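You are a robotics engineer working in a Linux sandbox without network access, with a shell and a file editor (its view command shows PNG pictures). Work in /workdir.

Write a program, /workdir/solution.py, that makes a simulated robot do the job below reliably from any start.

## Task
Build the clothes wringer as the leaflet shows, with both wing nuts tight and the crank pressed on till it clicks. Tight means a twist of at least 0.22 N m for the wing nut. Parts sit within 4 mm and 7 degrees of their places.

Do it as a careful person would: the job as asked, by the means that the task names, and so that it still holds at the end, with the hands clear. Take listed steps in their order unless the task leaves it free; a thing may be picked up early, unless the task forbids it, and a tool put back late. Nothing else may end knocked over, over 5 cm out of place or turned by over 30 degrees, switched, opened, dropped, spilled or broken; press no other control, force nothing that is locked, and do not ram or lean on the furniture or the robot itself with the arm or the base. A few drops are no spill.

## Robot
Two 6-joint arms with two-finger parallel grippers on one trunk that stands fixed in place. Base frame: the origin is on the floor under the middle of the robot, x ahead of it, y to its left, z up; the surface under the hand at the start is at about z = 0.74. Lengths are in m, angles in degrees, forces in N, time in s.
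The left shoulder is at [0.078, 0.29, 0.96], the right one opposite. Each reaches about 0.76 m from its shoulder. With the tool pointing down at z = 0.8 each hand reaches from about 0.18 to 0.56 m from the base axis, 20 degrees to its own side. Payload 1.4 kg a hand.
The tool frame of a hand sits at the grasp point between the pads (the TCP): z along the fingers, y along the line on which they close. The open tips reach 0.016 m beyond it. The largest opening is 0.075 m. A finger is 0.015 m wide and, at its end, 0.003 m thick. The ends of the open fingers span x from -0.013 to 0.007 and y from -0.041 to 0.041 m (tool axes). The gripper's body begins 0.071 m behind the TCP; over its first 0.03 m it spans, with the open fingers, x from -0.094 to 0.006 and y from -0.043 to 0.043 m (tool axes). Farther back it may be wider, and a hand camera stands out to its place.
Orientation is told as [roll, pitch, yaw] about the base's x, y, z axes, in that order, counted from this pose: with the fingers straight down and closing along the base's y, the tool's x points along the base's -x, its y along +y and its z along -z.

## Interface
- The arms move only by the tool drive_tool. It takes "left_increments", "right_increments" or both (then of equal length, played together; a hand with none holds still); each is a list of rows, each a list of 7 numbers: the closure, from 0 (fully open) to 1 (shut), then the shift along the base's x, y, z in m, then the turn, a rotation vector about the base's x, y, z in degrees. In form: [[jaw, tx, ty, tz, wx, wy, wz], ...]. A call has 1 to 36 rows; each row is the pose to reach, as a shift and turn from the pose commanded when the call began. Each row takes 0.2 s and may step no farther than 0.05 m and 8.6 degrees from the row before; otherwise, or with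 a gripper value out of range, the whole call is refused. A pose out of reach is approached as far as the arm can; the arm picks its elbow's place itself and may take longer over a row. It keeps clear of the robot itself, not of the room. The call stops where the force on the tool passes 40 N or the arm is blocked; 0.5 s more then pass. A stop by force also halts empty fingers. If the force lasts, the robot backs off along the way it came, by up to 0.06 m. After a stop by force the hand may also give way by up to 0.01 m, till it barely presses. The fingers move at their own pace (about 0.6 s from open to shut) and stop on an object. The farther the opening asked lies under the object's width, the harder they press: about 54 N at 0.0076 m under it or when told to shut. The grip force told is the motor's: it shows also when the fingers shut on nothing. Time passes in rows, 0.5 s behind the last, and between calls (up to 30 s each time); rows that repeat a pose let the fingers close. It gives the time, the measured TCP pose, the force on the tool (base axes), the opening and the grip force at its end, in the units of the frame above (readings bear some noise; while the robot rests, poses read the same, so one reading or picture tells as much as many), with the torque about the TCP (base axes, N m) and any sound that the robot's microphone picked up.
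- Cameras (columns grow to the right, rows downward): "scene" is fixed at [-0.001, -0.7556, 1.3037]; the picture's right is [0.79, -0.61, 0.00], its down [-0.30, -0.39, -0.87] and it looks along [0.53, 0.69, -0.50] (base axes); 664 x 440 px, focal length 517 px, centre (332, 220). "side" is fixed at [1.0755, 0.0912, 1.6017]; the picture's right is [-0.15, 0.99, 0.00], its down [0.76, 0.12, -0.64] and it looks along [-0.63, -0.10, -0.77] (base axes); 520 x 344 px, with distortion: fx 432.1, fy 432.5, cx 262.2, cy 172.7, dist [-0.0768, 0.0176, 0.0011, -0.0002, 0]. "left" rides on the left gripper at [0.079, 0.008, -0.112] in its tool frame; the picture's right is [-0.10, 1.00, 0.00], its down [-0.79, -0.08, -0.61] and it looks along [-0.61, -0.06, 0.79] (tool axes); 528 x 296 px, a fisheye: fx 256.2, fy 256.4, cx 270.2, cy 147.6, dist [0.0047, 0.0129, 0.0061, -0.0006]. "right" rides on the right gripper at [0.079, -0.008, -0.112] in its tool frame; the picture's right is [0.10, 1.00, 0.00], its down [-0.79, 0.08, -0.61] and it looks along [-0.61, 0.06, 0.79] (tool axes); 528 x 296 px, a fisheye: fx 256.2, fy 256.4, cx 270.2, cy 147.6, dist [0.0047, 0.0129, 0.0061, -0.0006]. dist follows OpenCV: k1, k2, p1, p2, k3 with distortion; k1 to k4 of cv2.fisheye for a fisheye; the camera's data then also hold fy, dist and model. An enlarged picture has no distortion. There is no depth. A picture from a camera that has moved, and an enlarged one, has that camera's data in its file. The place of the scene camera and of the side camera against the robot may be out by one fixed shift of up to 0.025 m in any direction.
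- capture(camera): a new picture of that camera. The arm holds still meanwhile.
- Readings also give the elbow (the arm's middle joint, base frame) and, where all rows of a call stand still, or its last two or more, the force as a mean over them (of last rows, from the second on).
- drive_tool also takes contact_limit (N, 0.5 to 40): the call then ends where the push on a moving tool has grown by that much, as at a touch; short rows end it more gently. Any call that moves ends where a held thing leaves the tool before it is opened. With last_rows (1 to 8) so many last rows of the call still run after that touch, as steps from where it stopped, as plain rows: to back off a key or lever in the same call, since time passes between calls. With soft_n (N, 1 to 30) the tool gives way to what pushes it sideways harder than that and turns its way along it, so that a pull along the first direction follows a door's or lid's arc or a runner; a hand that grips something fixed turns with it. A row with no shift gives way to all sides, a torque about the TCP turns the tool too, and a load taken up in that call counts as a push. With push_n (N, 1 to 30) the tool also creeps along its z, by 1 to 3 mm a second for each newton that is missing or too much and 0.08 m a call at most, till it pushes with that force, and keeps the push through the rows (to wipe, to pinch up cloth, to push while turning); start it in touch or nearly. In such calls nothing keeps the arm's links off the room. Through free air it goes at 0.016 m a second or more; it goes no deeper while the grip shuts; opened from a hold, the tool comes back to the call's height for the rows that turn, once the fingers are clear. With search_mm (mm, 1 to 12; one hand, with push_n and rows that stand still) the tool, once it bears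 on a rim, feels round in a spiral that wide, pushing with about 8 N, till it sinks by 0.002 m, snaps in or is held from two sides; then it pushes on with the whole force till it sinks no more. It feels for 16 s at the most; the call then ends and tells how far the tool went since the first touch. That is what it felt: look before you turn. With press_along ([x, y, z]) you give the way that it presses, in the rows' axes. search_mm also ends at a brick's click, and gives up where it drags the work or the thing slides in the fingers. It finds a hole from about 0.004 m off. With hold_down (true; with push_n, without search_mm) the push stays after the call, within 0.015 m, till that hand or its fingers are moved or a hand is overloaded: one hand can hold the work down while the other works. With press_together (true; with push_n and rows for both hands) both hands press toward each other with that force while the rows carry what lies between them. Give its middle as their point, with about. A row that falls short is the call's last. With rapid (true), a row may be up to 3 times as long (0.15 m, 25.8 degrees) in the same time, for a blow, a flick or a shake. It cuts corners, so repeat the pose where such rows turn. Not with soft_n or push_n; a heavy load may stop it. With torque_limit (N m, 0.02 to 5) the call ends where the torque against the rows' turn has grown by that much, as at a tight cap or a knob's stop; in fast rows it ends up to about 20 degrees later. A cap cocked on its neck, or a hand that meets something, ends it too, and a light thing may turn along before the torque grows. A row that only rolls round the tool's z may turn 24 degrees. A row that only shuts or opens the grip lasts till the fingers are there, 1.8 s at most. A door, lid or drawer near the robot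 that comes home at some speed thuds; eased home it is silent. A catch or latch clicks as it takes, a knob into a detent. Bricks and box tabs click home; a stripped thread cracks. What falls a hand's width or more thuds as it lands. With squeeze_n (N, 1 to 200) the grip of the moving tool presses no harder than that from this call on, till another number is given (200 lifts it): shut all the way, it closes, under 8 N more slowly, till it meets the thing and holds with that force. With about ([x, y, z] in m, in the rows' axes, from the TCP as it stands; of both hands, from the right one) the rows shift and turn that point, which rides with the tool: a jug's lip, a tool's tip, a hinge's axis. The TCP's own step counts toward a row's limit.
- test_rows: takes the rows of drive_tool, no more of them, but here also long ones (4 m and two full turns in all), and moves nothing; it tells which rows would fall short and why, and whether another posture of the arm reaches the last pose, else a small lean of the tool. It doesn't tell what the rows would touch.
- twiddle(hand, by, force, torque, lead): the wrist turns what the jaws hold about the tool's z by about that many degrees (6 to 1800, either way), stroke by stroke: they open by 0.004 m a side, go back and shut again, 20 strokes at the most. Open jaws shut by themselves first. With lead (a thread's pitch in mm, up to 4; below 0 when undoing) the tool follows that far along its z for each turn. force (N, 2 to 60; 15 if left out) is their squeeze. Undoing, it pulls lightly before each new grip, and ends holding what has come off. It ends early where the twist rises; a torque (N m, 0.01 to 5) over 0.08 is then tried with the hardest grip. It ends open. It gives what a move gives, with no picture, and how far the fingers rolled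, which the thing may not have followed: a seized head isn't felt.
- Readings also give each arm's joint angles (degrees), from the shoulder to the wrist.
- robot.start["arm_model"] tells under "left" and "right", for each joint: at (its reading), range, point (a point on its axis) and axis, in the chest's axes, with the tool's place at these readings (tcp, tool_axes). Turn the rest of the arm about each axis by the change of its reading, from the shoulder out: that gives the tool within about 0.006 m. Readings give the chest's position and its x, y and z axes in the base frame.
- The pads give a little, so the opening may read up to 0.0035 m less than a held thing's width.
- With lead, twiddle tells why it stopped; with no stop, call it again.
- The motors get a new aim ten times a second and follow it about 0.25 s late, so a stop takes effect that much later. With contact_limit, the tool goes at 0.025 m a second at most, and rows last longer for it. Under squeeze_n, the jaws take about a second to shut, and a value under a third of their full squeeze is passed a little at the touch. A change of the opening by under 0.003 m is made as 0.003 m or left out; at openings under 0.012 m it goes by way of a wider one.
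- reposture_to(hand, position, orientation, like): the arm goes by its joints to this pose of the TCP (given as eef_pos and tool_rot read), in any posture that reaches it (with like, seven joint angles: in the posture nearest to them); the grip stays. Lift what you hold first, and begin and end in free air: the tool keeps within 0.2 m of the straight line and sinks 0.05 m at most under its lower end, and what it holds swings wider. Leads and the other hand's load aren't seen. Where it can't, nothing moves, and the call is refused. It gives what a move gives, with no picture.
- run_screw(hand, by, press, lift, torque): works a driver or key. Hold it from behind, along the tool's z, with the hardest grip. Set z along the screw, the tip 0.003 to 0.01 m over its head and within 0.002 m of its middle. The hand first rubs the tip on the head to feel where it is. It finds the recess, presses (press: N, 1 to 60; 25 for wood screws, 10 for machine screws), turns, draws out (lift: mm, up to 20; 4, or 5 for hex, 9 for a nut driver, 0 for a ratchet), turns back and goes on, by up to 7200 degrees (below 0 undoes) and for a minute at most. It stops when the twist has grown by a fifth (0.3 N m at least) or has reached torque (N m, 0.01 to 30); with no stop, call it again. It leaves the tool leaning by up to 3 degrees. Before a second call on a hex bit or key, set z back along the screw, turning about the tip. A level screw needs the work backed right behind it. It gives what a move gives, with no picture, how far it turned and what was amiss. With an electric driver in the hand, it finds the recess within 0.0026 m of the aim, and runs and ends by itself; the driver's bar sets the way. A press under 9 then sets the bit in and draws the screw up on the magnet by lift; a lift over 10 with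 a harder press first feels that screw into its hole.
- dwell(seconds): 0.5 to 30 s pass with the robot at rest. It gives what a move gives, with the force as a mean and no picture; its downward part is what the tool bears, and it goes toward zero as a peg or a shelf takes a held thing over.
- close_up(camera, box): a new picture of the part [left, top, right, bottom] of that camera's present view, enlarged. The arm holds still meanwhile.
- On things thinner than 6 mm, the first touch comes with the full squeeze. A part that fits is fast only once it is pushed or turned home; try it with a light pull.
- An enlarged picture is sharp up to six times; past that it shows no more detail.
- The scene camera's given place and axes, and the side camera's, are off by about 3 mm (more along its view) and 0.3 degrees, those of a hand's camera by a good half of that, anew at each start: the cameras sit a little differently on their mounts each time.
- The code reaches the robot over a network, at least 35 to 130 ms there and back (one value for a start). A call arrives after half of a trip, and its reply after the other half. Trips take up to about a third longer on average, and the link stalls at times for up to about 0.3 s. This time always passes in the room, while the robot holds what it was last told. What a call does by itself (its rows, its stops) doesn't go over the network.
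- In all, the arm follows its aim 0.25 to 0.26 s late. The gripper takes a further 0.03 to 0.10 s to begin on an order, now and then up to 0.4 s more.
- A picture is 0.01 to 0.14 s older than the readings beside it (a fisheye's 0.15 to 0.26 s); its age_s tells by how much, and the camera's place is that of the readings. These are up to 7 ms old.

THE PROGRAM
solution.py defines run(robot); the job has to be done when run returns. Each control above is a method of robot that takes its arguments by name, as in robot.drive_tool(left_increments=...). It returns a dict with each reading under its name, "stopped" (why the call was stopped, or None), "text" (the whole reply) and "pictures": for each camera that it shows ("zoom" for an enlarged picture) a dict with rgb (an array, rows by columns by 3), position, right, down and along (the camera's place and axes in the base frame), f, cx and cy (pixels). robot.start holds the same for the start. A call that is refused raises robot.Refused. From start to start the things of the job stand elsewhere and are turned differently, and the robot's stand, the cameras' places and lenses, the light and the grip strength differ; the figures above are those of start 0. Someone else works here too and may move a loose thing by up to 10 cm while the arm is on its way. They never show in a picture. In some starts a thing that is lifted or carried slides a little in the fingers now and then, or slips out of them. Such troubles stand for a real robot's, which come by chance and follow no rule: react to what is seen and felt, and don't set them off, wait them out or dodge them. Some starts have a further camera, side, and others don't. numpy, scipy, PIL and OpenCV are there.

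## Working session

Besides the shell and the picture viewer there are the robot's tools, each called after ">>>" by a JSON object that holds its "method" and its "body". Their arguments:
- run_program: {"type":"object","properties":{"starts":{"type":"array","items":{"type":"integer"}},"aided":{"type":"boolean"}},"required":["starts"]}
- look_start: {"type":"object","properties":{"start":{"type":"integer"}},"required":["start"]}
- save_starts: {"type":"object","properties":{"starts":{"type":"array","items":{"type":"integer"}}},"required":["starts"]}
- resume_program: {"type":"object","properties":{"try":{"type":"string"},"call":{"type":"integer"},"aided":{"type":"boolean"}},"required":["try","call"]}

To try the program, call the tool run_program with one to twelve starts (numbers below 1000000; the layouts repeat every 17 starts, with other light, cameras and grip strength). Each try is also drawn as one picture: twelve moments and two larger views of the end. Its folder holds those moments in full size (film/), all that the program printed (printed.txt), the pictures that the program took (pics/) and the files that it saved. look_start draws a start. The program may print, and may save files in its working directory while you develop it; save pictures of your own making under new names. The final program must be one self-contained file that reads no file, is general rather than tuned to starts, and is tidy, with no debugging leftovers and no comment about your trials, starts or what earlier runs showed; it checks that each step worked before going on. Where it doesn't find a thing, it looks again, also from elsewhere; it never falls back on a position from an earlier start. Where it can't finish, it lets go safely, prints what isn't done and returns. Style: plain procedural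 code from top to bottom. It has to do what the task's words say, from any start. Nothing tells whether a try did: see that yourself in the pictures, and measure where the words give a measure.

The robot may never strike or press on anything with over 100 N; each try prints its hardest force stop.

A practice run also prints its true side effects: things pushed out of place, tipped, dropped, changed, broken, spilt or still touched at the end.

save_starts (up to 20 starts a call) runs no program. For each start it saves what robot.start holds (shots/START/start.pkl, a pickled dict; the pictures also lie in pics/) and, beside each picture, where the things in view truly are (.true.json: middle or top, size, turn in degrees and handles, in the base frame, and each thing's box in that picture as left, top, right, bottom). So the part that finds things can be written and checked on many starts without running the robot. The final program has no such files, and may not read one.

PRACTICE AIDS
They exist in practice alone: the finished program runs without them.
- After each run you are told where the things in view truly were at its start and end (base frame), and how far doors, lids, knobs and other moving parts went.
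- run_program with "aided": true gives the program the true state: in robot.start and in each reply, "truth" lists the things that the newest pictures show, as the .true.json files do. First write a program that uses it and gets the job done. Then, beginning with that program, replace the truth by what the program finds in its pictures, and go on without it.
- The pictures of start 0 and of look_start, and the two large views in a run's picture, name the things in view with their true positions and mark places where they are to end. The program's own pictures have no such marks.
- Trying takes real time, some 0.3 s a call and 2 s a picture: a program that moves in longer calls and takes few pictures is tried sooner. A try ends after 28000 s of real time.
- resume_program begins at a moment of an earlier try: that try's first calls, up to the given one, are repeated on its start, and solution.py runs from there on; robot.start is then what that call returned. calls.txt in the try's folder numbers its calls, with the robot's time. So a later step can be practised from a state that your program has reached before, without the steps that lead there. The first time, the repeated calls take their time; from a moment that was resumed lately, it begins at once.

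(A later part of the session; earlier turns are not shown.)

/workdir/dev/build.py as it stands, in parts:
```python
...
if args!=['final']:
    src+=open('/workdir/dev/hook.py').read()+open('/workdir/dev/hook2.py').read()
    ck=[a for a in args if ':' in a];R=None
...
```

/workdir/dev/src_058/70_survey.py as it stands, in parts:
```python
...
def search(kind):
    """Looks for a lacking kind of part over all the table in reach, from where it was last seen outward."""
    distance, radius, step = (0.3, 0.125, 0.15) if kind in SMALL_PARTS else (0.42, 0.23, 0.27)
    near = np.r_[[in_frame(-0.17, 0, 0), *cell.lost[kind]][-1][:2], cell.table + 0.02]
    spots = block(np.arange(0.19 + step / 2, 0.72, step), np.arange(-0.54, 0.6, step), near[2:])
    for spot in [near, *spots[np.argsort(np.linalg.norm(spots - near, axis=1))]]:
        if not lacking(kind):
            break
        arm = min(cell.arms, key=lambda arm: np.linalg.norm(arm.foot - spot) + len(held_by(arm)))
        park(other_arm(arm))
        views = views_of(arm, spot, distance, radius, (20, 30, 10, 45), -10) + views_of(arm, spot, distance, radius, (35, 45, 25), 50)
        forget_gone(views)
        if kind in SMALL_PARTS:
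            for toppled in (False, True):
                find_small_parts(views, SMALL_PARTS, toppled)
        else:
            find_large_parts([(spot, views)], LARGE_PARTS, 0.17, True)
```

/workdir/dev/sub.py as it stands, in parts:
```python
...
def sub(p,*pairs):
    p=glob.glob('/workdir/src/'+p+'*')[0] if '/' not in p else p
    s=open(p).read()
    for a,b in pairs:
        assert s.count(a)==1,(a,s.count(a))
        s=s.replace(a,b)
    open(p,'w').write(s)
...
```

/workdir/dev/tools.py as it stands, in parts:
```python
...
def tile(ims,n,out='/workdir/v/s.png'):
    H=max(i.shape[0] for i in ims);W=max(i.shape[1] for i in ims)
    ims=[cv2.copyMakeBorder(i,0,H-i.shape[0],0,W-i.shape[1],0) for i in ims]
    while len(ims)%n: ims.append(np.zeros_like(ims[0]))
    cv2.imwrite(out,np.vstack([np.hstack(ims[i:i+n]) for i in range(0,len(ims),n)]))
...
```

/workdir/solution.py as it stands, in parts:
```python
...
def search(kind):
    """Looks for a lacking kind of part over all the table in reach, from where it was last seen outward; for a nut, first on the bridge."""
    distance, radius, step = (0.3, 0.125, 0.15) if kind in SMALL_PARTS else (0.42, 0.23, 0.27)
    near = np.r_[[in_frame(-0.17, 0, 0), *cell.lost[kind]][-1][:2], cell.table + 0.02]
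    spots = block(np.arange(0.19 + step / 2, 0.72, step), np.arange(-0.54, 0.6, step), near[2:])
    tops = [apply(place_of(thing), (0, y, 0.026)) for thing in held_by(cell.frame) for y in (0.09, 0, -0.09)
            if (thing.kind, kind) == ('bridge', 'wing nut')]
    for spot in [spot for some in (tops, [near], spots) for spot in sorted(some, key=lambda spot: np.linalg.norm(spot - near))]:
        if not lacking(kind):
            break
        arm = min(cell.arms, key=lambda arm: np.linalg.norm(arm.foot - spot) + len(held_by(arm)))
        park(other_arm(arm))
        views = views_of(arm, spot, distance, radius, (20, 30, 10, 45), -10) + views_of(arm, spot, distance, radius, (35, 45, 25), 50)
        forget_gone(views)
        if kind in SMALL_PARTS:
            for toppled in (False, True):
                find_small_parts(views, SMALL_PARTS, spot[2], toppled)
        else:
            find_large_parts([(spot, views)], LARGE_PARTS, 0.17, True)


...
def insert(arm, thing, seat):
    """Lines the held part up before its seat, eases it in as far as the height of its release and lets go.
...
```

```bash
cd /workdir; cp dev/src_058/75_grips.py src/75_grips.py; python3 - <<'E'
import sys; sys.path.insert(0,'/workdir/dev')
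from sub import *
sub('70',('''    """Looks for a lacking kind of part over all the table in reach, from where it was last seen outward; for a nut, first on the bridge."""
''','''    """Looks for a lacking kind of part over all the table in reach, from where it was last seen outward.

    A nut may have fallen off its stud, so it is first looked for on the bridge.
    """
'''))
E
diff -r src dev/src_058 | grep -c '^[<>]'; rm -rf dev/src_062; cp -r src dev/src_062; python3 dev/build.py final; python3 -m pyflakes solution.py 2>&1 | head; wc -l solution.py; grep -n "open(\|pickle\|DEV\|out.txt" solution.py | head; rm -rf runs/058_start130/pics runs/056_start*/st runs/056_start*/ov; du -sh /workdir
```

```text
29
python3.13: No module named pyflakes
2933 solution.py
2.5G	/workdir
```

>>> {"method": "run_program", "body": {"starts": [138,140,141,143,144,146,147,148,149,150,151,152]}}

```text
start 138: the program ran to its end; ended at 2680 s after 1444 calls; force stops 0; side effects: none; picture: runs/062_start138/film.png
truly, at the start (base frame, m): wringer frame middle [0.605, 0.06, 0.843], turned -90.0 degrees; drip pan middle [0.605, -0.177, 0.759], turned 0.0 degrees; bottom bearing middle [0.486, 0.042, 0.758], turned 123.0 degrees; tall bearing middle [0.492, 0.174, 0.77], turned 5.0 degrees; pinned bearing middle [0.383, -0.029, 0.764], turned 163.0 degrees; coil spring middle [0.385, 0.031, 0.763], turned 145.0 degrees; feed board middle [0.545, 0.435, 0.761], turned 0.0 degrees; bottom bearing middle [0.367, 0.08, 0.755], turned -157.0 degrees; tall bearing middle [0.473, -0.086, 0.77], turned -90.0 degrees; pinned bearing middle [0.473, -0.028, 0.764], turned -90.0 degrees; coil spring middle [0.427, 0.026, 0.763], turned 105.0 degrees; feed board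 middle [0.545, -0.368, 0.761], turned 0.0 degrees; grey roller middle [0.543, 0.276, 0.77], turned -90.0 degrees; cream roller middle [0.545, 0.356, 0.77], turned -90.0 degrees; red bridge middle [0.545, -0.285, 0.762], turned 0.0 degrees; wing nut middle [0.421, 0.163, 0.756], turned 138.0 degrees
truly, at the end (base frame, m): wringer frame middle [0.605, 0.06, 0.843], turned -90.0 degrees; drip pan middle [0.604, 0.059, 0.764], turned 90.0 degrees; bottom bearing middle [0.605, 0.186, 0.82], turned 90.0 degrees; tall bearing middle [0.605, -0.064, 0.853], turned -90.0 degrees; pinned bearing middle [0.605, 0.186, 0.891], turned -90.0 degrees; coil spring middle [0.605, 0.186, 0.909], turned 157.0 degrees; feed board middle [0.662, 0.059, 0.843], turned -90.0 degrees; bottom bearing middle [0.604, -0.065, 0.82], turned 90.0 degrees; tall bearing middle [0.605, 0.186, 0.853], turned -90.0 degrees; pinned bearing middle [0.605, -0.065, 0.891], turned -90.0 degrees; coil spring middle [0.604, -0.066, 0.909], turned 68.0 degrees; feed board middle [0.55, 0.06, 0.843], turned 90.0 degrees; grey roller middle [0.604, 0.049, 0.83], turned 0.0 degrees; cream roller middle [0.604, 0.061, 0.875], turned 0.0 degrees; red bridge middle [0.605, 0.061, 0.931], turned 90.0 degrees; wing nut middle [0.585, 0.185, 0.947], turned 92.0 degrees
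cream roller: the left arm was stopped: stopped in row 4 (left hand): the held thing left the tool; the commanded pose is now the measured one
cream roller: the cream roller has slipped out of the fingers
wing nut: the left arm was stopped: stopped in row 5 (left hand): the held thing left the tool; the commanded pose is now the measured one
wing nut: the wing nut has slipped out of the fingers
wing nut: the wing nut is not where it was
wing nut: something holds the wing nut back
crank: the right arm was stopped: stopped in row 12 (right hand): the held thing left the tool; the commanded pose is now the measured one
crank: the crank has slipped out of the fingers
crank: the right arm fell short of its goal
crank: the right arm fell short of its goal
The wringer is built.

start 140: the program ran to its end; ended at 2038 s after 1131 calls; force stops 0; side effects: none; picture: runs/062_start140/film.png
truly, at the start (base frame, m): wringer frame middle [0.555, -0.09, 0.843], turned -90.0 degrees; drip pan middle [0.555, -0.327, 0.759], turned 0.0 degrees; bottom bearing middle [0.323, -0.128, 0.756], turned -107.0 degrees; tall bearing middle [0.423, 0.056, 0.77], turned -90.0 degrees; pinned bearing middle [0.423, -0.002, 0.764], turned -90.0 degrees; coil spring middle [0.444, -0.052, 0.763], turned -12.0 degrees; feed board middle [0.495, 0.285, 0.761], turned 0.0 degrees; bottom bearing middle [0.371, -0.05, 0.758], turned 75.0 degrees; tall bearing middle [0.423, -0.236, 0.77], turned -90.0 degrees; pinned bearing middle [0.423, -0.178, 0.764], turned -90.0 degrees; coil spring middle [0.315, -0.054, 0.755], turned 22.0 degrees; feed board middle [0.495, -0.518, 0.761], turned 0.0 degrees; grey roller middle [0.493, 0.126, 0.77], turned -90.0 degrees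; cream roller middle [0.495, 0.206, 0.77], turned -90.0 degrees; red bridge middle [0.495, -0.435, 0.762], turned 0.0 degrees; wing nut middle [0.354, 0.02, 0.758], turned -90.0 degrees
truly, at the end (base frame, m): wringer frame middle [0.555, -0.09, 0.843], turned -90.0 degrees; drip pan middle [0.556, -0.09, 0.764], turned 90.0 degrees; bottom bearing middle [0.555, -0.215, 0.82], turned -90.0 degrees; tall bearing middle [0.555, 0.035, 0.853], turned -90.0 degrees; pinned bearing middle [0.555, 0.035, 0.891], turned -90.0 degrees; coil spring middle [0.555, -0.215, 0.909], turned -23.0 degrees; feed board middle [0.499, -0.09, 0.843], turned -90.0 degrees; bottom bearing middle [0.555, 0.036, 0.82], turned 90.0 degrees; tall bearing middle [0.555, -0.215, 0.853], turned -90.0 degrees; pinned bearing middle [0.555, -0.215, 0.891], turned -90.0 degrees; coil spring middle [0.556, 0.035, 0.909], turned 110.0 degrees; feed board middle [0.611, -0.089, 0.843], turned 90.0 degrees; grey roller middle [0.555, -0.101, 0.83], turned 0.0 degrees; cream roller middle [0.555, -0.089, 0.875], turned -180.0 degrees; red bridge middle [0.554, -0.089, 0.931], turned 90.0 degrees; wing nut middle [0.534, 0.035, 0.947], turned -9.0 degrees
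The wringer is built.

start 141: the program ran to its end; ended at 2124 s after 1140 calls; force stops 0; side effects: none; picture: runs/062_start141/film.png
truly, at the start (base frame, m): wringer frame middle [0.455, 0.01, 0.843], turned -90.0 degrees; drip pan middle [0.455, -0.227, 0.759], turned 0.0 degrees; bottom bearing middle [0.343, 0.033, 0.758], turned 13.0 degrees; tall bearing middle [0.323, 0.156, 0.77], turned -90.0 degrees; pinned bearing middle [0.3, 0.093, 0.764], turned -69.0 degrees; coil spring middle [0.291, -0.036, 0.763], turned 52.0 degrees; feed board middle [0.395, 0.385, 0.761], turned 0.0 degrees; bottom bearing middle [0.215, 0.046, 0.754], turned 21.0 degrees; tall bearing middle [0.347, -0.111, 0.77], turned -178.0 degrees; pinned bearing middle [0.227, -0.042, 0.761], turned 108.0 degrees; coil spring middle [0.301, 0.012, 0.763], turned -155.0 degrees; feed board middle [0.395, -0.418, 0.761], turned 0.0 degrees; grey roller middle [0.393, 0.226, 0.77], turned -90.0 degrees; cream roller middle [0.395, 0.306, 0.77], turned -90.0 degrees; red bridge middle [0.395, -0.335, 0.762], turned 0.0 degrees; wing nut middle [0.251, 0.147, 0.755], turned 172.0 degrees
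truly, at the end (base frame, m): wringer frame middle [0.455, 0.01, 0.843], turned -90.0 degrees; drip pan middle [0.454, 0.01, 0.764], turned 90.0 degrees; bottom bearing middle [0.454, 0.136, 0.82], turned 90.0 degrees; tall bearing middle [0.454, -0.115, 0.853], turned -90.0 degrees; pinned bearing middle [0.455, 0.135, 0.891], turned -90.0 degrees; coil spring middle [0.454, -0.115, 0.909], turned -9.0 degrees; feed board middle [0.511, 0.009, 0.843], turned -90.0 degrees; bottom bearing middle [0.454, -0.115, 0.82], turned -90.0 degrees; tall bearing middle [0.454, 0.136, 0.853], turned -90.0 degrees; pinned bearing middle [0.454, -0.115, 0.891], turned -90.0 degrees; coil spring middle [0.455, 0.136, 0.909], turned -110.0 degrees; feed board middle [0.398, 0.011, 0.843], turned 90.0 degrees; grey roller middle [0.454, -0.001, 0.83], turned 0.0 degrees; cream roller middle [0.453, 0.013, 0.875], turned -180.0 degrees; red bridge middle [0.455, 0.009, 0.931], turned 90.0 degrees; wing nut middle [0.475, -0.115, 0.947], turned -142.0 degrees
pinned bearing: the pinned bearing sits amiss
The wringer is built.

start 143: the program ran to its end; ended at 2921 s after 1367 calls; force stops 0; side effects: none; picture: runs/062_start143/film.png
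truly, at the start (base frame, m): wringer frame middle [0.605, -0.04, 0.843], turned -90.0 degrees; drip pan middle [0.605, -0.277, 0.759], turned 0.0 degrees; bottom bearing middle [0.45, 0.005, 0.758], turned -64.0 degrees; tall bearing middle [0.473, 0.106, 0.77], turned -90.0 degrees; pinned bearing middle [0.477, -0.074, 0.764], turned -79.0 degrees; coil spring middle [0.472, 0.054, 0.763], turned 129.0 degrees; feed board middle [0.545, 0.335, 0.761], turned 0.0 degrees; bottom bearing middle [0.363, -0.11, 0.75], turned -6.0 degrees; tall bearing middle [0.473, -0.186, 0.77], turned -90.0 degrees; pinned bearing middle [0.462, -0.133, 0.764], turned 119.0 degrees; coil spring middle [0.425, -0.081, 0.763], turned -154.0 degrees; feed board middle [0.545, -0.468, 0.761], turned 0.0 degrees; grey roller middle [0.543, 0.176, 0.77], turned -90.0 degrees; cream roller middle [0.545, 0.256, 0.77], turned -90.0 degrees; red bridge middle [0.545, -0.385, 0.762], turned 0.0 degrees; wing nut middle [0.416, 0.105, 0.756], turned 51.0 degrees
truly, at the end (base frame, m): wringer frame middle [0.605, -0.04, 0.843], turned -90.0 degrees; drip pan middle [0.604, -0.041, 0.764], turned 90.0 degrees; bottom bearing middle [0.605, 0.086, 0.82], turned -90.0 degrees; tall bearing middle [0.605, -0.165, 0.853], turned -90.0 degrees; pinned bearing middle [0.604, 0.085, 0.891], turned -90.0 degrees; coil spring middle [0.604, 0.086, 0.909], turned 173.0 degrees; feed board middle [0.549, -0.039, 0.843], turned -90.0 degrees; bottom bearing middle [0.605, -0.165, 0.82], turned -90.0 degrees; tall bearing middle [0.605, 0.086, 0.853], turned -90.0 degrees; pinned bearing middle [0.605, -0.165, 0.891], turned 90.0 degrees; coil spring middle [0.606, -0.164, 0.909], turned -157.0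 degrees; feed board middle [0.72, -0.008, 0.745], turned 84.0 degrees; grey roller middle [0.605, -0.051, 0.83], turned 0.0 degrees; cream roller middle [0.604, -0.038, 0.875], turned -180.0 degrees; red bridge middle [0.605, -0.039, 0.931], turned 90.0 degrees; wing nut middle [0.625, -0.165, 0.947], turned 21.0 degrees
tall bearing: the left arm was stopped: stopped in row 6 (left hand): the held thing left the tool; the commanded pose is now the measured one
tall bearing: the tall bearing has slipped out of the fingers
cream roller: the left arm was stopped: stopped in row 7 (left hand): the held thing left the tool; the commanded pose is now the measured one
cream roller: the cream roller has slipped out of the fingers
wing nut: the left arm was stopped: stopped in row 17 (left hand): the held thing left the tool; the commanded pose is now the measured one
wing nut: the wing nut has slipped out of the fingers
wing nut: the wing nut is out of reach where it seems to lie
wing nut: the wing nut is out of reach where it seems to lie
feed board: the left arm was stopped: stopped in row 20 (left hand): the held thing left the tool; the commanded pose is now the measured one
feed board: the feed board has slipped out of the fingers
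feed board: a feed board is missing
feed board: the feed board is not in its seat
feed board: a feed board is missing
The wringer is built.

start 144: the program ran to its end; ended at 2124 s after 1140 calls; force stops 0; side effects: none; picture: runs/062_start144/film.png
truly, at the start (base frame, m): wringer frame middle [0.555, 0.11, 0.843], turned -90.0 degrees; drip pan middle [0.558, -0.135, 0.759], turned -1.0 degrees; bottom bearing middle [0.423, 0.14, 0.758], turned -90.0 degrees; tall bearing middle [0.39, 0.249, 0.77], turned 96.0 degrees; pinned bearing middle [0.423, 0.198, 0.764], turned -90.0 degrees; coil spring middle [0.338, 0.054, 0.763], turned -120.0 degrees; feed board middle [0.495, 0.485, 0.761], turned 0.0 degrees; bottom bearing middle [0.423, 0.08, 0.758], turned -90.0 degrees; tall bearing middle [0.423, -0.036, 0.77], turned -90.0 degrees; pinned bearing middle [0.316, 0.155, 0.761], turned 111.0 degrees; coil spring middle [0.301, 0.092, 0.748], turned -87.0 degrees; feed board middle [0.493, -0.324, 0.761], turned -1.0 degrees; grey roller middle [0.493, 0.326, 0.77], turned -90.0 degrees; cream roller middle [0.495, 0.406, 0.77], turned -90.0 degrees; red bridge middle [0.495, -0.241, 0.762], turned -1.0 degrees; wing nut middle [0.323, 0.221, 0.748], turned 174.0 degrees
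truly, at the end (base frame, m): wringer frame middle [0.555, 0.11, 0.843], turned -90.0 degrees; drip pan middle [0.554, 0.111, 0.764], turned 90.0 degrees; bottom bearing middle [0.555, -0.015, 0.82], turned -90.0 degrees; tall bearing middle [0.555, -0.015, 0.853], turned 90.0 degrees; pinned bearing middle [0.555, 0.235, 0.891], turned -90.0 degrees; coil spring middle [0.554, 0.235, 0.909], turned -21.0 degrees; feed board middle [0.612, 0.109, 0.843], turned -90.0 degrees; bottom bearing middle [0.555, 0.236, 0.82], turned -90.0 degrees; tall bearing middle [0.555, 0.236, 0.853], turned -90.0 degrees; pinned bearing middle [0.555, -0.015, 0.891], turned 90.0 degrees; coil spring middle [0.555, -0.014, 0.909], turned -66.0 degrees; feed board middle [0.499, 0.111, 0.843], turned 90.0 degrees; grey roller middle [0.555, 0.099, 0.83], turned 0.0 degrees; cream roller middle [0.556, 0.112, 0.875], turned -180.0 degrees; red bridge middle [0.554, 0.111, 0.931], turned 90.0 degrees; wing nut middle [0.575, -0.015, 0.947], turned 52.0 degrees
bridge: the bridge is not seen in the hand
The wringer is built.

start 146: the program ran to its end; ended at 2060 s after 1127 calls; force stops 0; side effects: none; picture: runs/062_start146/film.png
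truly, at the start (base frame, m): wringer frame middle [0.505, 0.06, 0.843], turned -90.0 degrees; drip pan middle [0.505, -0.177, 0.759], turned 0.0 degrees; bottom bearing middle [0.38, 0.09, 0.758], turned -92.0 degrees; tall bearing middle [0.359, 0.203, 0.77], turned 135.0 degrees; pinned bearing middle [0.314, 0.025, 0.764], turned -118.0 degrees; coil spring middle [0.29, -0.023, 0.763], turned -60.0 degrees; feed board middle [0.445, 0.435, 0.761], turned 0.0 degrees; bottom bearing middle [0.283, 0.124, 0.757], turned -80.0 degrees; tall bearing middle [0.374, -0.086, 0.77], turned -92.0 degrees; pinned bearing middle [0.376, -0.028, 0.764], turned -92.0 degrees; coil spring middle [0.403, 0.007, 0.763], turned -94.0 degrees; feed board middle [0.445, -0.368, 0.761], turned 0.0 degrees; grey roller middle [0.443, 0.276, 0.77], turned -90.0 degrees; cream roller middle [0.445, 0.356, 0.77], turned -90.0 degrees; red bridge middle [0.445, -0.285, 0.762], turned 0.0 degrees; wing nut middle [0.314, 0.172, 0.758], turned -92.0 degrees
truly, at the end (base frame, m): wringer frame middle [0.505, 0.06, 0.843], turned -90.0 degrees; drip pan middle [0.503, 0.061, 0.764], turned 90.0 degrees; bottom bearing middle [0.504, 0.186, 0.82], turned -90.0 degrees; tall bearing middle [0.505, -0.064, 0.853], turned 90.0 degrees; pinned bearing middle [0.505, -0.064, 0.891], turned -90.0 degrees; coil spring middle [0.505, 0.185, 0.909], turned 20.0 degrees; feed board middle [0.562, 0.059, 0.843], turned -90.0 degrees; bottom bearing middle [0.505, -0.064, 0.82], turned 90.0 degrees; tall bearing middle [0.505, 0.186, 0.853], turned -90.0 degrees; pinned bearing middle [0.505, 0.186, 0.891], turned -90.0 degrees; coil spring middle [0.505, -0.065, 0.909], turned -111.0 degrees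; feed board middle [0.448, 0.06, 0.843], turned 90.0 degrees; grey roller middle [0.504, 0.049, 0.83], turned 0.0 degrees; cream roller middle [0.505, 0.06, 0.875], turned -180.0 degrees; red bridge middle [0.504, 0.06, 0.931], turned 90.0 degrees; wing nut middle [0.484, 0.185, 0.947], turned 5.0 degrees
drip pan: the right arm was stopped: stopped in row 6 (right hand): the held thing left the tool; the commanded pose is now the measured one
drip pan: the drip pan has slipped out of the fingers
The wringer is built.

start 147: the program ran to its end; ended at 2143 s after 1127 calls; force stops 0; side effects: none; picture: runs/062_start147/film.png
truly, at the start (base frame, m): wringer frame middle [0.555, -0.09, 0.843], turned -90.0 degrees; drip pan middle [0.555, -0.327, 0.759], turned 0.0 degrees; bottom bearing middle [0.315, -0.143, 0.754], turned -34.0 degrees; tall bearing middle [0.445, 0.021, 0.77], turned -176.0 degrees; pinned bearing middle [0.387, -0.042, 0.764], turned 132.0 degrees; coil spring middle [0.369, -0.117, 0.763], turned -2.0 degrees; feed board middle [0.495, 0.285, 0.761], turned 0.0 degrees; bottom bearing middle [0.446, -0.064, 0.758], turned 180.0 degrees; tall bearing middle [0.423, -0.236, 0.77], turned -90.0 degrees; pinned bearing middle [0.423, -0.178, 0.764], turned -90.0 degrees; coil spring middle [0.311, -0.04, 0.755], turned 75.0 degrees; feed board middle [0.495, -0.518, 0.761], turned 0.0 degrees; grey roller middle [0.493, 0.126, 0.77], turned -90.0 degrees; cream roller middle [0.495, 0.206, 0.77], turned -90.0 degrees; red bridge middle [0.495, -0.435, 0.762], turned 0.0 degrees; wing nut middle [0.354, 0.02, 0.758], turned -90.0 degrees
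truly, at the end (base frame, m): wringer frame middle [0.555, -0.09, 0.843], turned -90.0 degrees; drip pan middle [0.556, -0.089, 0.764], turned 90.0 degrees; bottom bearing middle [0.555, 0.036, 0.82], turned 90.0 degrees; tall bearing middle [0.555, 0.036, 0.853], turned 90.0 degrees; pinned bearing middle [0.555, -0.214, 0.891], turned 90.0 degrees; coil spring middle [0.554, -0.214, 0.909], turned 22.0 degrees; feed board middle [0.5, -0.09, 0.843], turned -90.0 degrees; bottom bearing middle [0.555, -0.214, 0.82], turned 90.0 degrees; tall bearing middle [0.555, -0.215, 0.853], turned -90.0 degrees; pinned bearing middle [0.555, 0.035, 0.891], turned -90.0 degrees; coil spring middle [0.555, 0.036, 0.909], turned 169.0 degrees; feed board middle [0.612, -0.089, 0.843], turned 90.0 degrees; grey roller middle [0.555, -0.101, 0.83], turned 0.0 degrees; cream roller middle [0.555, -0.09, 0.875], turned -180.0 degrees; red bridge middle [0.554, -0.089, 0.931], turned 90.0 degrees; wing nut middle [0.534, 0.035, 0.947], turned -10.0 degrees
wing nut: the right arm was stopped: a pose was out of reach
feed board: the left arm was stopped: stopped in row 6 (left hand): the held thing left the tool; the commanded pose is now the measured one
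feed board: the feed board has slipped out of the fingers
The wringer is built.

start 148: the program ran to its end; ended at 2306 s after 1201 calls; force stops 0; side effects: none; picture: runs/062_start148/film.png
truly, at the start (base frame, m): wringer frame middle [0.505, -0.04, 0.843], turned -90.0 degrees; drip pan middle [0.505, -0.277, 0.759], turned 0.0 degrees; bottom bearing middle [0.394, -0.035, 0.758], turned 18.0 degrees; tall bearing middle [0.392, 0.1, 0.77], turned -10.0 degrees; pinned bearing middle [0.373, 0.048, 0.764], turned -90.0 degrees; coil spring middle [0.264, 0.049, 0.755], turned 128.0 degrees; feed board middle [0.445, 0.335, 0.761], turned 0.0 degrees; bottom bearing middle [0.308, -0.035, 0.758], turned -87.0 degrees; tall bearing middle [0.373, -0.186, 0.77], turned -90.0 degrees; pinned bearing middle [0.373, -0.128, 0.764], turned -90.0 degrees; coil spring middle [0.317, -0.096, 0.763], turned -33.0 degrees; feed board middle [0.445, -0.468, 0.761], turned 0.0 degrees; grey roller middle [0.443, 0.176, 0.77], turned -90.0 degrees; cream roller middle [0.445, 0.256, 0.77], turned -90.0 degrees; red bridge middle [0.445, -0.385, 0.762], turned 0.0 degrees; wing nut middle [0.328, 0.091, 0.756], turned -67.0 degrees
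truly, at the end (base frame, m): wringer frame middle [0.505, -0.04, 0.843], turned -90.0 degrees; drip pan middle [0.504, -0.041, 0.764], turned 90.0 degrees; bottom bearing middle [0.505, 0.086, 0.82], turned 90.0 degrees; tall bearing middle [0.505, 0.086, 0.853], turned -90.0 degrees; pinned bearing middle [0.505, 0.085, 0.891], turned -90.0 degrees; coil spring middle [0.505, 0.085, 0.909], turned -127.0 degrees; feed board middle [0.448, -0.039, 0.843], turned -90.0 degrees; bottom bearing middle [0.505, -0.165, 0.82], turned -90.0 degrees; tall bearing middle [0.505, -0.165, 0.853], turned -90.0 degrees; pinned bearing middle [0.505, -0.164, 0.891], turned -90.0 degrees; coil spring middle [0.506, -0.164, 0.909], turned -139.0 degrees; feed board middle [0.561, -0.039, 0.843], turned 90.0 degrees; grey roller middle [0.505, -0.051, 0.83], turned 0.0 degrees; cream roller middle [0.506, -0.041, 0.875], turned 180.0 degrees; red bridge middle [0.505, -0.039, 0.931], turned 90.0 degrees; wing nut middle [0.484, 0.085, 0.947], turned 168.0 degrees
bottom bearing: the bottom bearing is not where it was
wing nut: the wing nut is out of reach where it seems to lie
crank: no clear way for the right arm
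crank: the crank sits amiss
The wringer is built.

start 149: the program ran to its end; ended at 2094 s after 1124 calls; force stops 0; side effects: none; picture: runs/062_start149/film.png
truly, at the start (base frame, m): wringer frame middle [0.505, -0.04, 0.843], turned -90.0 degrees; drip pan middle [0.505, -0.277, 0.759], turned 0.0 degrees; bottom bearing middle [0.263, 0.042, 0.754], turned -122.0 degrees; tall bearing middle [0.373, 0.106, 0.77], turned -90.0 degrees; pinned bearing middle [0.368, -0.024, 0.764], turned 178.0 degrees; coil spring middle [0.325, -0.008, 0.763], turned 46.0 degrees; feed board middle [0.445, 0.335, 0.761], turned 0.0 degrees; bottom bearing middle [0.373, -0.07, 0.758], turned -90.0 degrees; tall bearing middle [0.297, -0.135, 0.77], turned 123.0 degrees; pinned bearing middle [0.373, -0.128, 0.764], turned -90.0 degrees; coil spring middle [0.314, 0.037, 0.763], turned 51.0 degrees; feed board middle [0.445, -0.468, 0.761], turned 0.0 degrees; grey roller middle [0.443, 0.176, 0.77], turned -90.0 degrees; cream roller middle [0.445, 0.256, 0.77], turned -90.0 degrees; red bridge middle [0.445, -0.385, 0.762], turned 0.0 degrees; wing nut middle [0.315, 0.09, 0.755], turned 54.0 degrees
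truly, at the end (base frame, m): wringer frame middle [0.505, -0.04, 0.843], turned -90.0 degrees; drip pan middle [0.504, -0.041, 0.764], turned 90.0 degrees; bottom bearing middle [0.505, -0.164, 0.82], turned 90.0 degrees; tall bearing middle [0.505, 0.086, 0.853], turned -90.0 degrees; pinned bearing middle [0.505, 0.085, 0.891], turned -90.0 degrees; coil spring middle [0.504, -0.164, 0.909], turned 1.0 degrees; feed board middle [0.448, -0.04, 0.843], turned -90.0 degrees; bottom bearing middle [0.505, 0.086, 0.82], turned -90.0 degrees; tall bearing middle [0.505, -0.165, 0.853], turned 90.0 degrees; pinned bearing middle [0.504, -0.165, 0.891], turned -90.0 degrees; coil spring middle [0.506, 0.086, 0.909], turned 149.0 degrees; feed board middle [0.56, -0.039, 0.843], turned 90.0 degrees; grey roller middle [0.504, -0.051, 0.83], turned 0.0 degrees; cream roller middle [0.504, -0.037, 0.875], turned -180.0 degrees; red bridge middle [0.505, -0.039, 0.931], turned 90.0 degrees; wing nut middle [0.484, 0.085, 0.947], turned 161.0 degrees
The wringer is built.

start 150: the program ran to its end; ended at 1993 s after 1090 calls; force stops 0; side effects: none; picture: runs/062_start150/film.png
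truly, at the start (base frame, m): wringer frame middle [0.455, 0.11, 0.843], turned -90.0 degrees; drip pan middle [0.455, -0.127, 0.759], turned 0.0 degrees; bottom bearing middle [0.335, 0.124, 0.758], turned -33.0 degrees; tall bearing middle [0.323, 0.256, 0.77], turned -90.0 degrees; pinned bearing middle [0.323, 0.198, 0.764], turned -90.0 degrees; coil spring middle [0.22, 0.187, 0.755], turned -111.0 degrees; feed board middle [0.395, 0.485, 0.761], turned 0.0 degrees; bottom bearing middle [0.257, 0.147, 0.758], turned -178.0 degrees; tall bearing middle [0.323, -0.036, 0.77], turned -90.0 degrees; pinned bearing middle [0.331, 0.048, 0.764], turned 117.0 degrees; coil spring middle [0.247, 0.098, 0.763], turned 131.0 degrees; feed board middle [0.395, -0.318, 0.761], turned 0.0 degrees; grey roller middle [0.393, 0.326, 0.77], turned -90.0 degrees; cream roller middle [0.395, 0.406, 0.77], turned -90.0 degrees; red bridge middle [0.395, -0.235, 0.762], turned 0.0 degrees; wing nut middle [0.274, 0.256, 0.756], turned 110.0 degrees
truly, at the end (base frame, m): wringer frame middle [0.454, 0.11, 0.843], turned -90.0 degrees; drip pan middle [0.455, 0.111, 0.764], turned -91.0 degrees; bottom bearing middle [0.454, -0.015, 0.82], turned -90.0 degrees; tall bearing middle [0.454, -0.015, 0.853], turned -90.0 degrees; pinned bearing middle [0.454, -0.015, 0.891], turned -90.0 degrees; coil spring middle [0.455, -0.015, 0.909], turned 102.0 degrees; feed board middle [0.51, 0.109, 0.843], turned -90.0 degrees; bottom bearing middle [0.455, 0.235, 0.82], turned -90.0 degrees; tall bearing middle [0.454, 0.235, 0.853], turned -90.0 degrees; pinned bearing middle [0.455, 0.235, 0.891], turned 90.0 degrees; coil spring middle [0.455, 0.234, 0.909], turned -138.0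 degrees; feed board middle [0.398, 0.111, 0.843], turned 90.0 degrees; grey roller middle [0.455, 0.099, 0.83], turned 0.0 degrees; cream roller middle [0.454, 0.113, 0.875], turned -180.0 degrees; red bridge middle [0.454, 0.11, 0.931], turned 90.0 degrees; wing nut middle [0.474, -0.015, 0.947], turned 42.0 degrees
pinned bearing: the pinned bearing sits amiss
spring: the right arm was stopped: a pose was out of reach
The wringer is built.

start 151: the program ran to its end; ended at 2148 s after 1142 calls; force stops 0; side effects: none; picture: runs/062_start151/film.png
truly, at the start (base frame, m): wringer frame middle [0.505, -0.09, 0.843], turned -90.0 degrees; drip pan middle [0.505, -0.327, 0.759], turned 0.0 degrees; bottom bearing middle [0.373, -0.06, 0.758], turned -90.0 degrees; tall bearing middle [0.352, 0.061, 0.77], turned -173.0 degrees; pinned bearing middle [0.373, -0.002, 0.764], turned -90.0 degrees; coil spring middle [0.253, -0.024, 0.748], turned 88.0 degrees; feed board middle [0.445, 0.285, 0.761], turned 0.0 degrees; bottom bearing middle [0.342, -0.115, 0.758], turned -178.0 degrees; tall bearing middle [0.373, -0.236, 0.77], turned -90.0 degrees; pinned bearing middle [0.342, -0.179, 0.764], turned 14.0 degrees; coil spring middle [0.263, -0.116, 0.755], turned 68.0 degrees; feed board middle [0.445, -0.518, 0.761], turned 0.0 degrees; grey roller middle [0.443, 0.126, 0.77], turned -90.0 degrees; cream roller middle [0.445, 0.206, 0.77], turned -90.0 degrees; red bridge middle [0.445, -0.435, 0.762], turned 0.0 degrees; wing nut middle [0.304, 0.02, 0.758], turned -90.0 degrees
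truly, at the end (base frame, m): wringer frame middle [0.505, -0.09, 0.843], turned -90.0 degrees; drip pan middle [0.506, -0.09, 0.764], turned -90.0 degrees; bottom bearing middle [0.506, 0.035, 0.82], turned -90.0 degrees; tall bearing middle [0.505, 0.035, 0.853], turned 90.0 degrees; pinned bearing middle [0.505, 0.035, 0.891], turned -90.0 degrees; coil spring middle [0.504, -0.216, 0.909], turned 65.0 degrees; feed board middle [0.448, -0.091, 0.843], turned -90.0 degrees; bottom bearing middle [0.505, -0.215, 0.82], turned 90.0 degrees; tall bearing middle [0.505, -0.215, 0.853], turned -90.0 degrees; pinned bearing middle [0.505, -0.215, 0.891], turned -91.0 degrees; coil spring middle [0.504, 0.035, 0.909], turned 144.0 degrees; feed board middle [0.56, -0.09, 0.843], turned 90.0 degrees; grey roller middle [0.506, -0.101, 0.83], turned 180.0 degrees; cream roller middle [0.505, -0.09, 0.875], turned -180.0 degrees; red bridge middle [0.504, -0.09, 0.931], turned 90.0 degrees; wing nut middle [0.525, -0.215, 0.947], turned -166.0 degrees
bridge: the bridge is not where it was
feed board: the right arm was stopped: a pose was out of reach
crank: the right arm was stopped: a pose was out of reach
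The wringer is built.

start 152: the program ran to its end; ended at 2034 s after 1142 calls; force stops 0; side effects: none; picture: runs/062_start152/film.png
truly, at the start (base frame, m): wringer frame middle [0.555, 0.11, 0.843], turned -90.0 degrees; drip pan middle [0.556, -0.128, 0.759], turned -1.0 degrees; bottom bearing middle [0.315, 0.121, 0.75], turned -5.0 degrees; tall bearing middle [0.423, 0.256, 0.77], turned -90.0 degrees; pinned bearing middle [0.423, 0.198, 0.764], turned -90.0 degrees; coil spring middle [0.436, 0.162, 0.763], turned 179.0 degrees; feed board middle [0.495, 0.485, 0.761], turned 0.0 degrees; bottom bearing middle [0.423, 0.08, 0.758], turned -90.0 degrees; tall bearing middle [0.351, -0.004, 0.77], turned -109.0 degrees; pinned bearing middle [0.423, 0.022, 0.764], turned -90.0 degrees; coil spring middle [0.317, 0.159, 0.755], turned 97.0 degrees; feed board middle [0.491, -0.318, 0.761], turned -1.0 degrees; grey roller middle [0.493, 0.326, 0.77], turned -90.0 degrees; cream roller middle [0.495, 0.406, 0.77], turned -90.0 degrees; red bridge middle [0.493, -0.235, 0.762], turned -1.0 degrees; wing nut middle [0.354, 0.22, 0.758], turned -90.0 degrees
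truly, at the end (base frame, m): wringer frame middle [0.555, 0.11, 0.843], turned -90.0 degrees; drip pan middle [0.556, 0.11, 0.764], turned 90.0 degrees; bottom bearing middle [0.555, -0.015, 0.82], turned 90.0 degrees; tall bearing middle [0.555, 0.236, 0.853], turned -90.0 degrees; pinned bearing middle [0.555, 0.236, 0.891], turned -90.0 degrees; coil spring middle [0.556, 0.236, 0.909], turned -164.0 degrees; feed board middle [0.61, 0.109, 0.843], turned -90.0 degrees; bottom bearing middle [0.555, 0.236, 0.82], turned -90.0 degrees; tall bearing middle [0.555, -0.015, 0.853], turned -90.0 degrees; pinned bearing middle [0.555, -0.014, 0.891], turned -90.0 degrees; coil spring middle [0.555, -0.014, 0.909], turned 22.0 degrees; feed board middle [0.499, 0.11, 0.843], turned 90.0 degrees; grey roller middle [0.556, 0.099, 0.83], turned 0.0 degrees; cream roller middle [0.555, 0.112, 0.875], turned -180.0 degrees; red bridge middle [0.555, 0.111, 0.931], turned 90.0 degrees; wing nut middle [0.534, 0.235, 0.947], turned 0.0 degrees
tall bearing: the tall bearing is not where it was
The wringer is built.
```

```bash
cd /workdir; python3 - <<'E'
import sys;sys.path.insert(0,'dev')
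from tools import *
ims=[]
for s in (138,140,141,143,144,146,147,148,149,150,151,152):
    f=sorted(glob.glob(f'runs/062_start{s}/film/*.png'))[-1];im=cv2.imread(f)
    print(s,f,im.shape)
    cv2.putText(im,str(s),(4,22),0,.8,(0,255,255),2);ims.append(cv2.resize(im,(528,int(528*im.shape[0]/im.shape[1])),interpolation=cv2.INTER_AREA))
tile(ims,3)
E
```

```text
138 runs/062_start138/film/11_2680s.png (400, 640, 3)
140 runs/062_start140/film/11_2038s.png (400, 640, 3)
141 runs/062_start141/film/11_2124s.png (400, 640, 3)
143 runs/062_start143/film/11_2921s.png (400, 640, 3)
144 runs/062_start144/film/11_2124s.png (400, 640, 3)
146 runs/062_start146/film/11_2060s.png (400, 640, 3)
147 runs/062_start147/film/11_2143s.png (400, 640, 3)
148 runs/062_start148/film/11_2306s.png (400, 640, 3)
149 runs/062_start149/film/11_2094s.png (400, 640, 3)
150 runs/062_start150/film/11_1993s.png (400, 640, 3)
151 runs/062_start151/film/11_2148s.png (400, 640, 3)
152 runs/062_start152/film/11_2034s.png (400, 640, 3)
```

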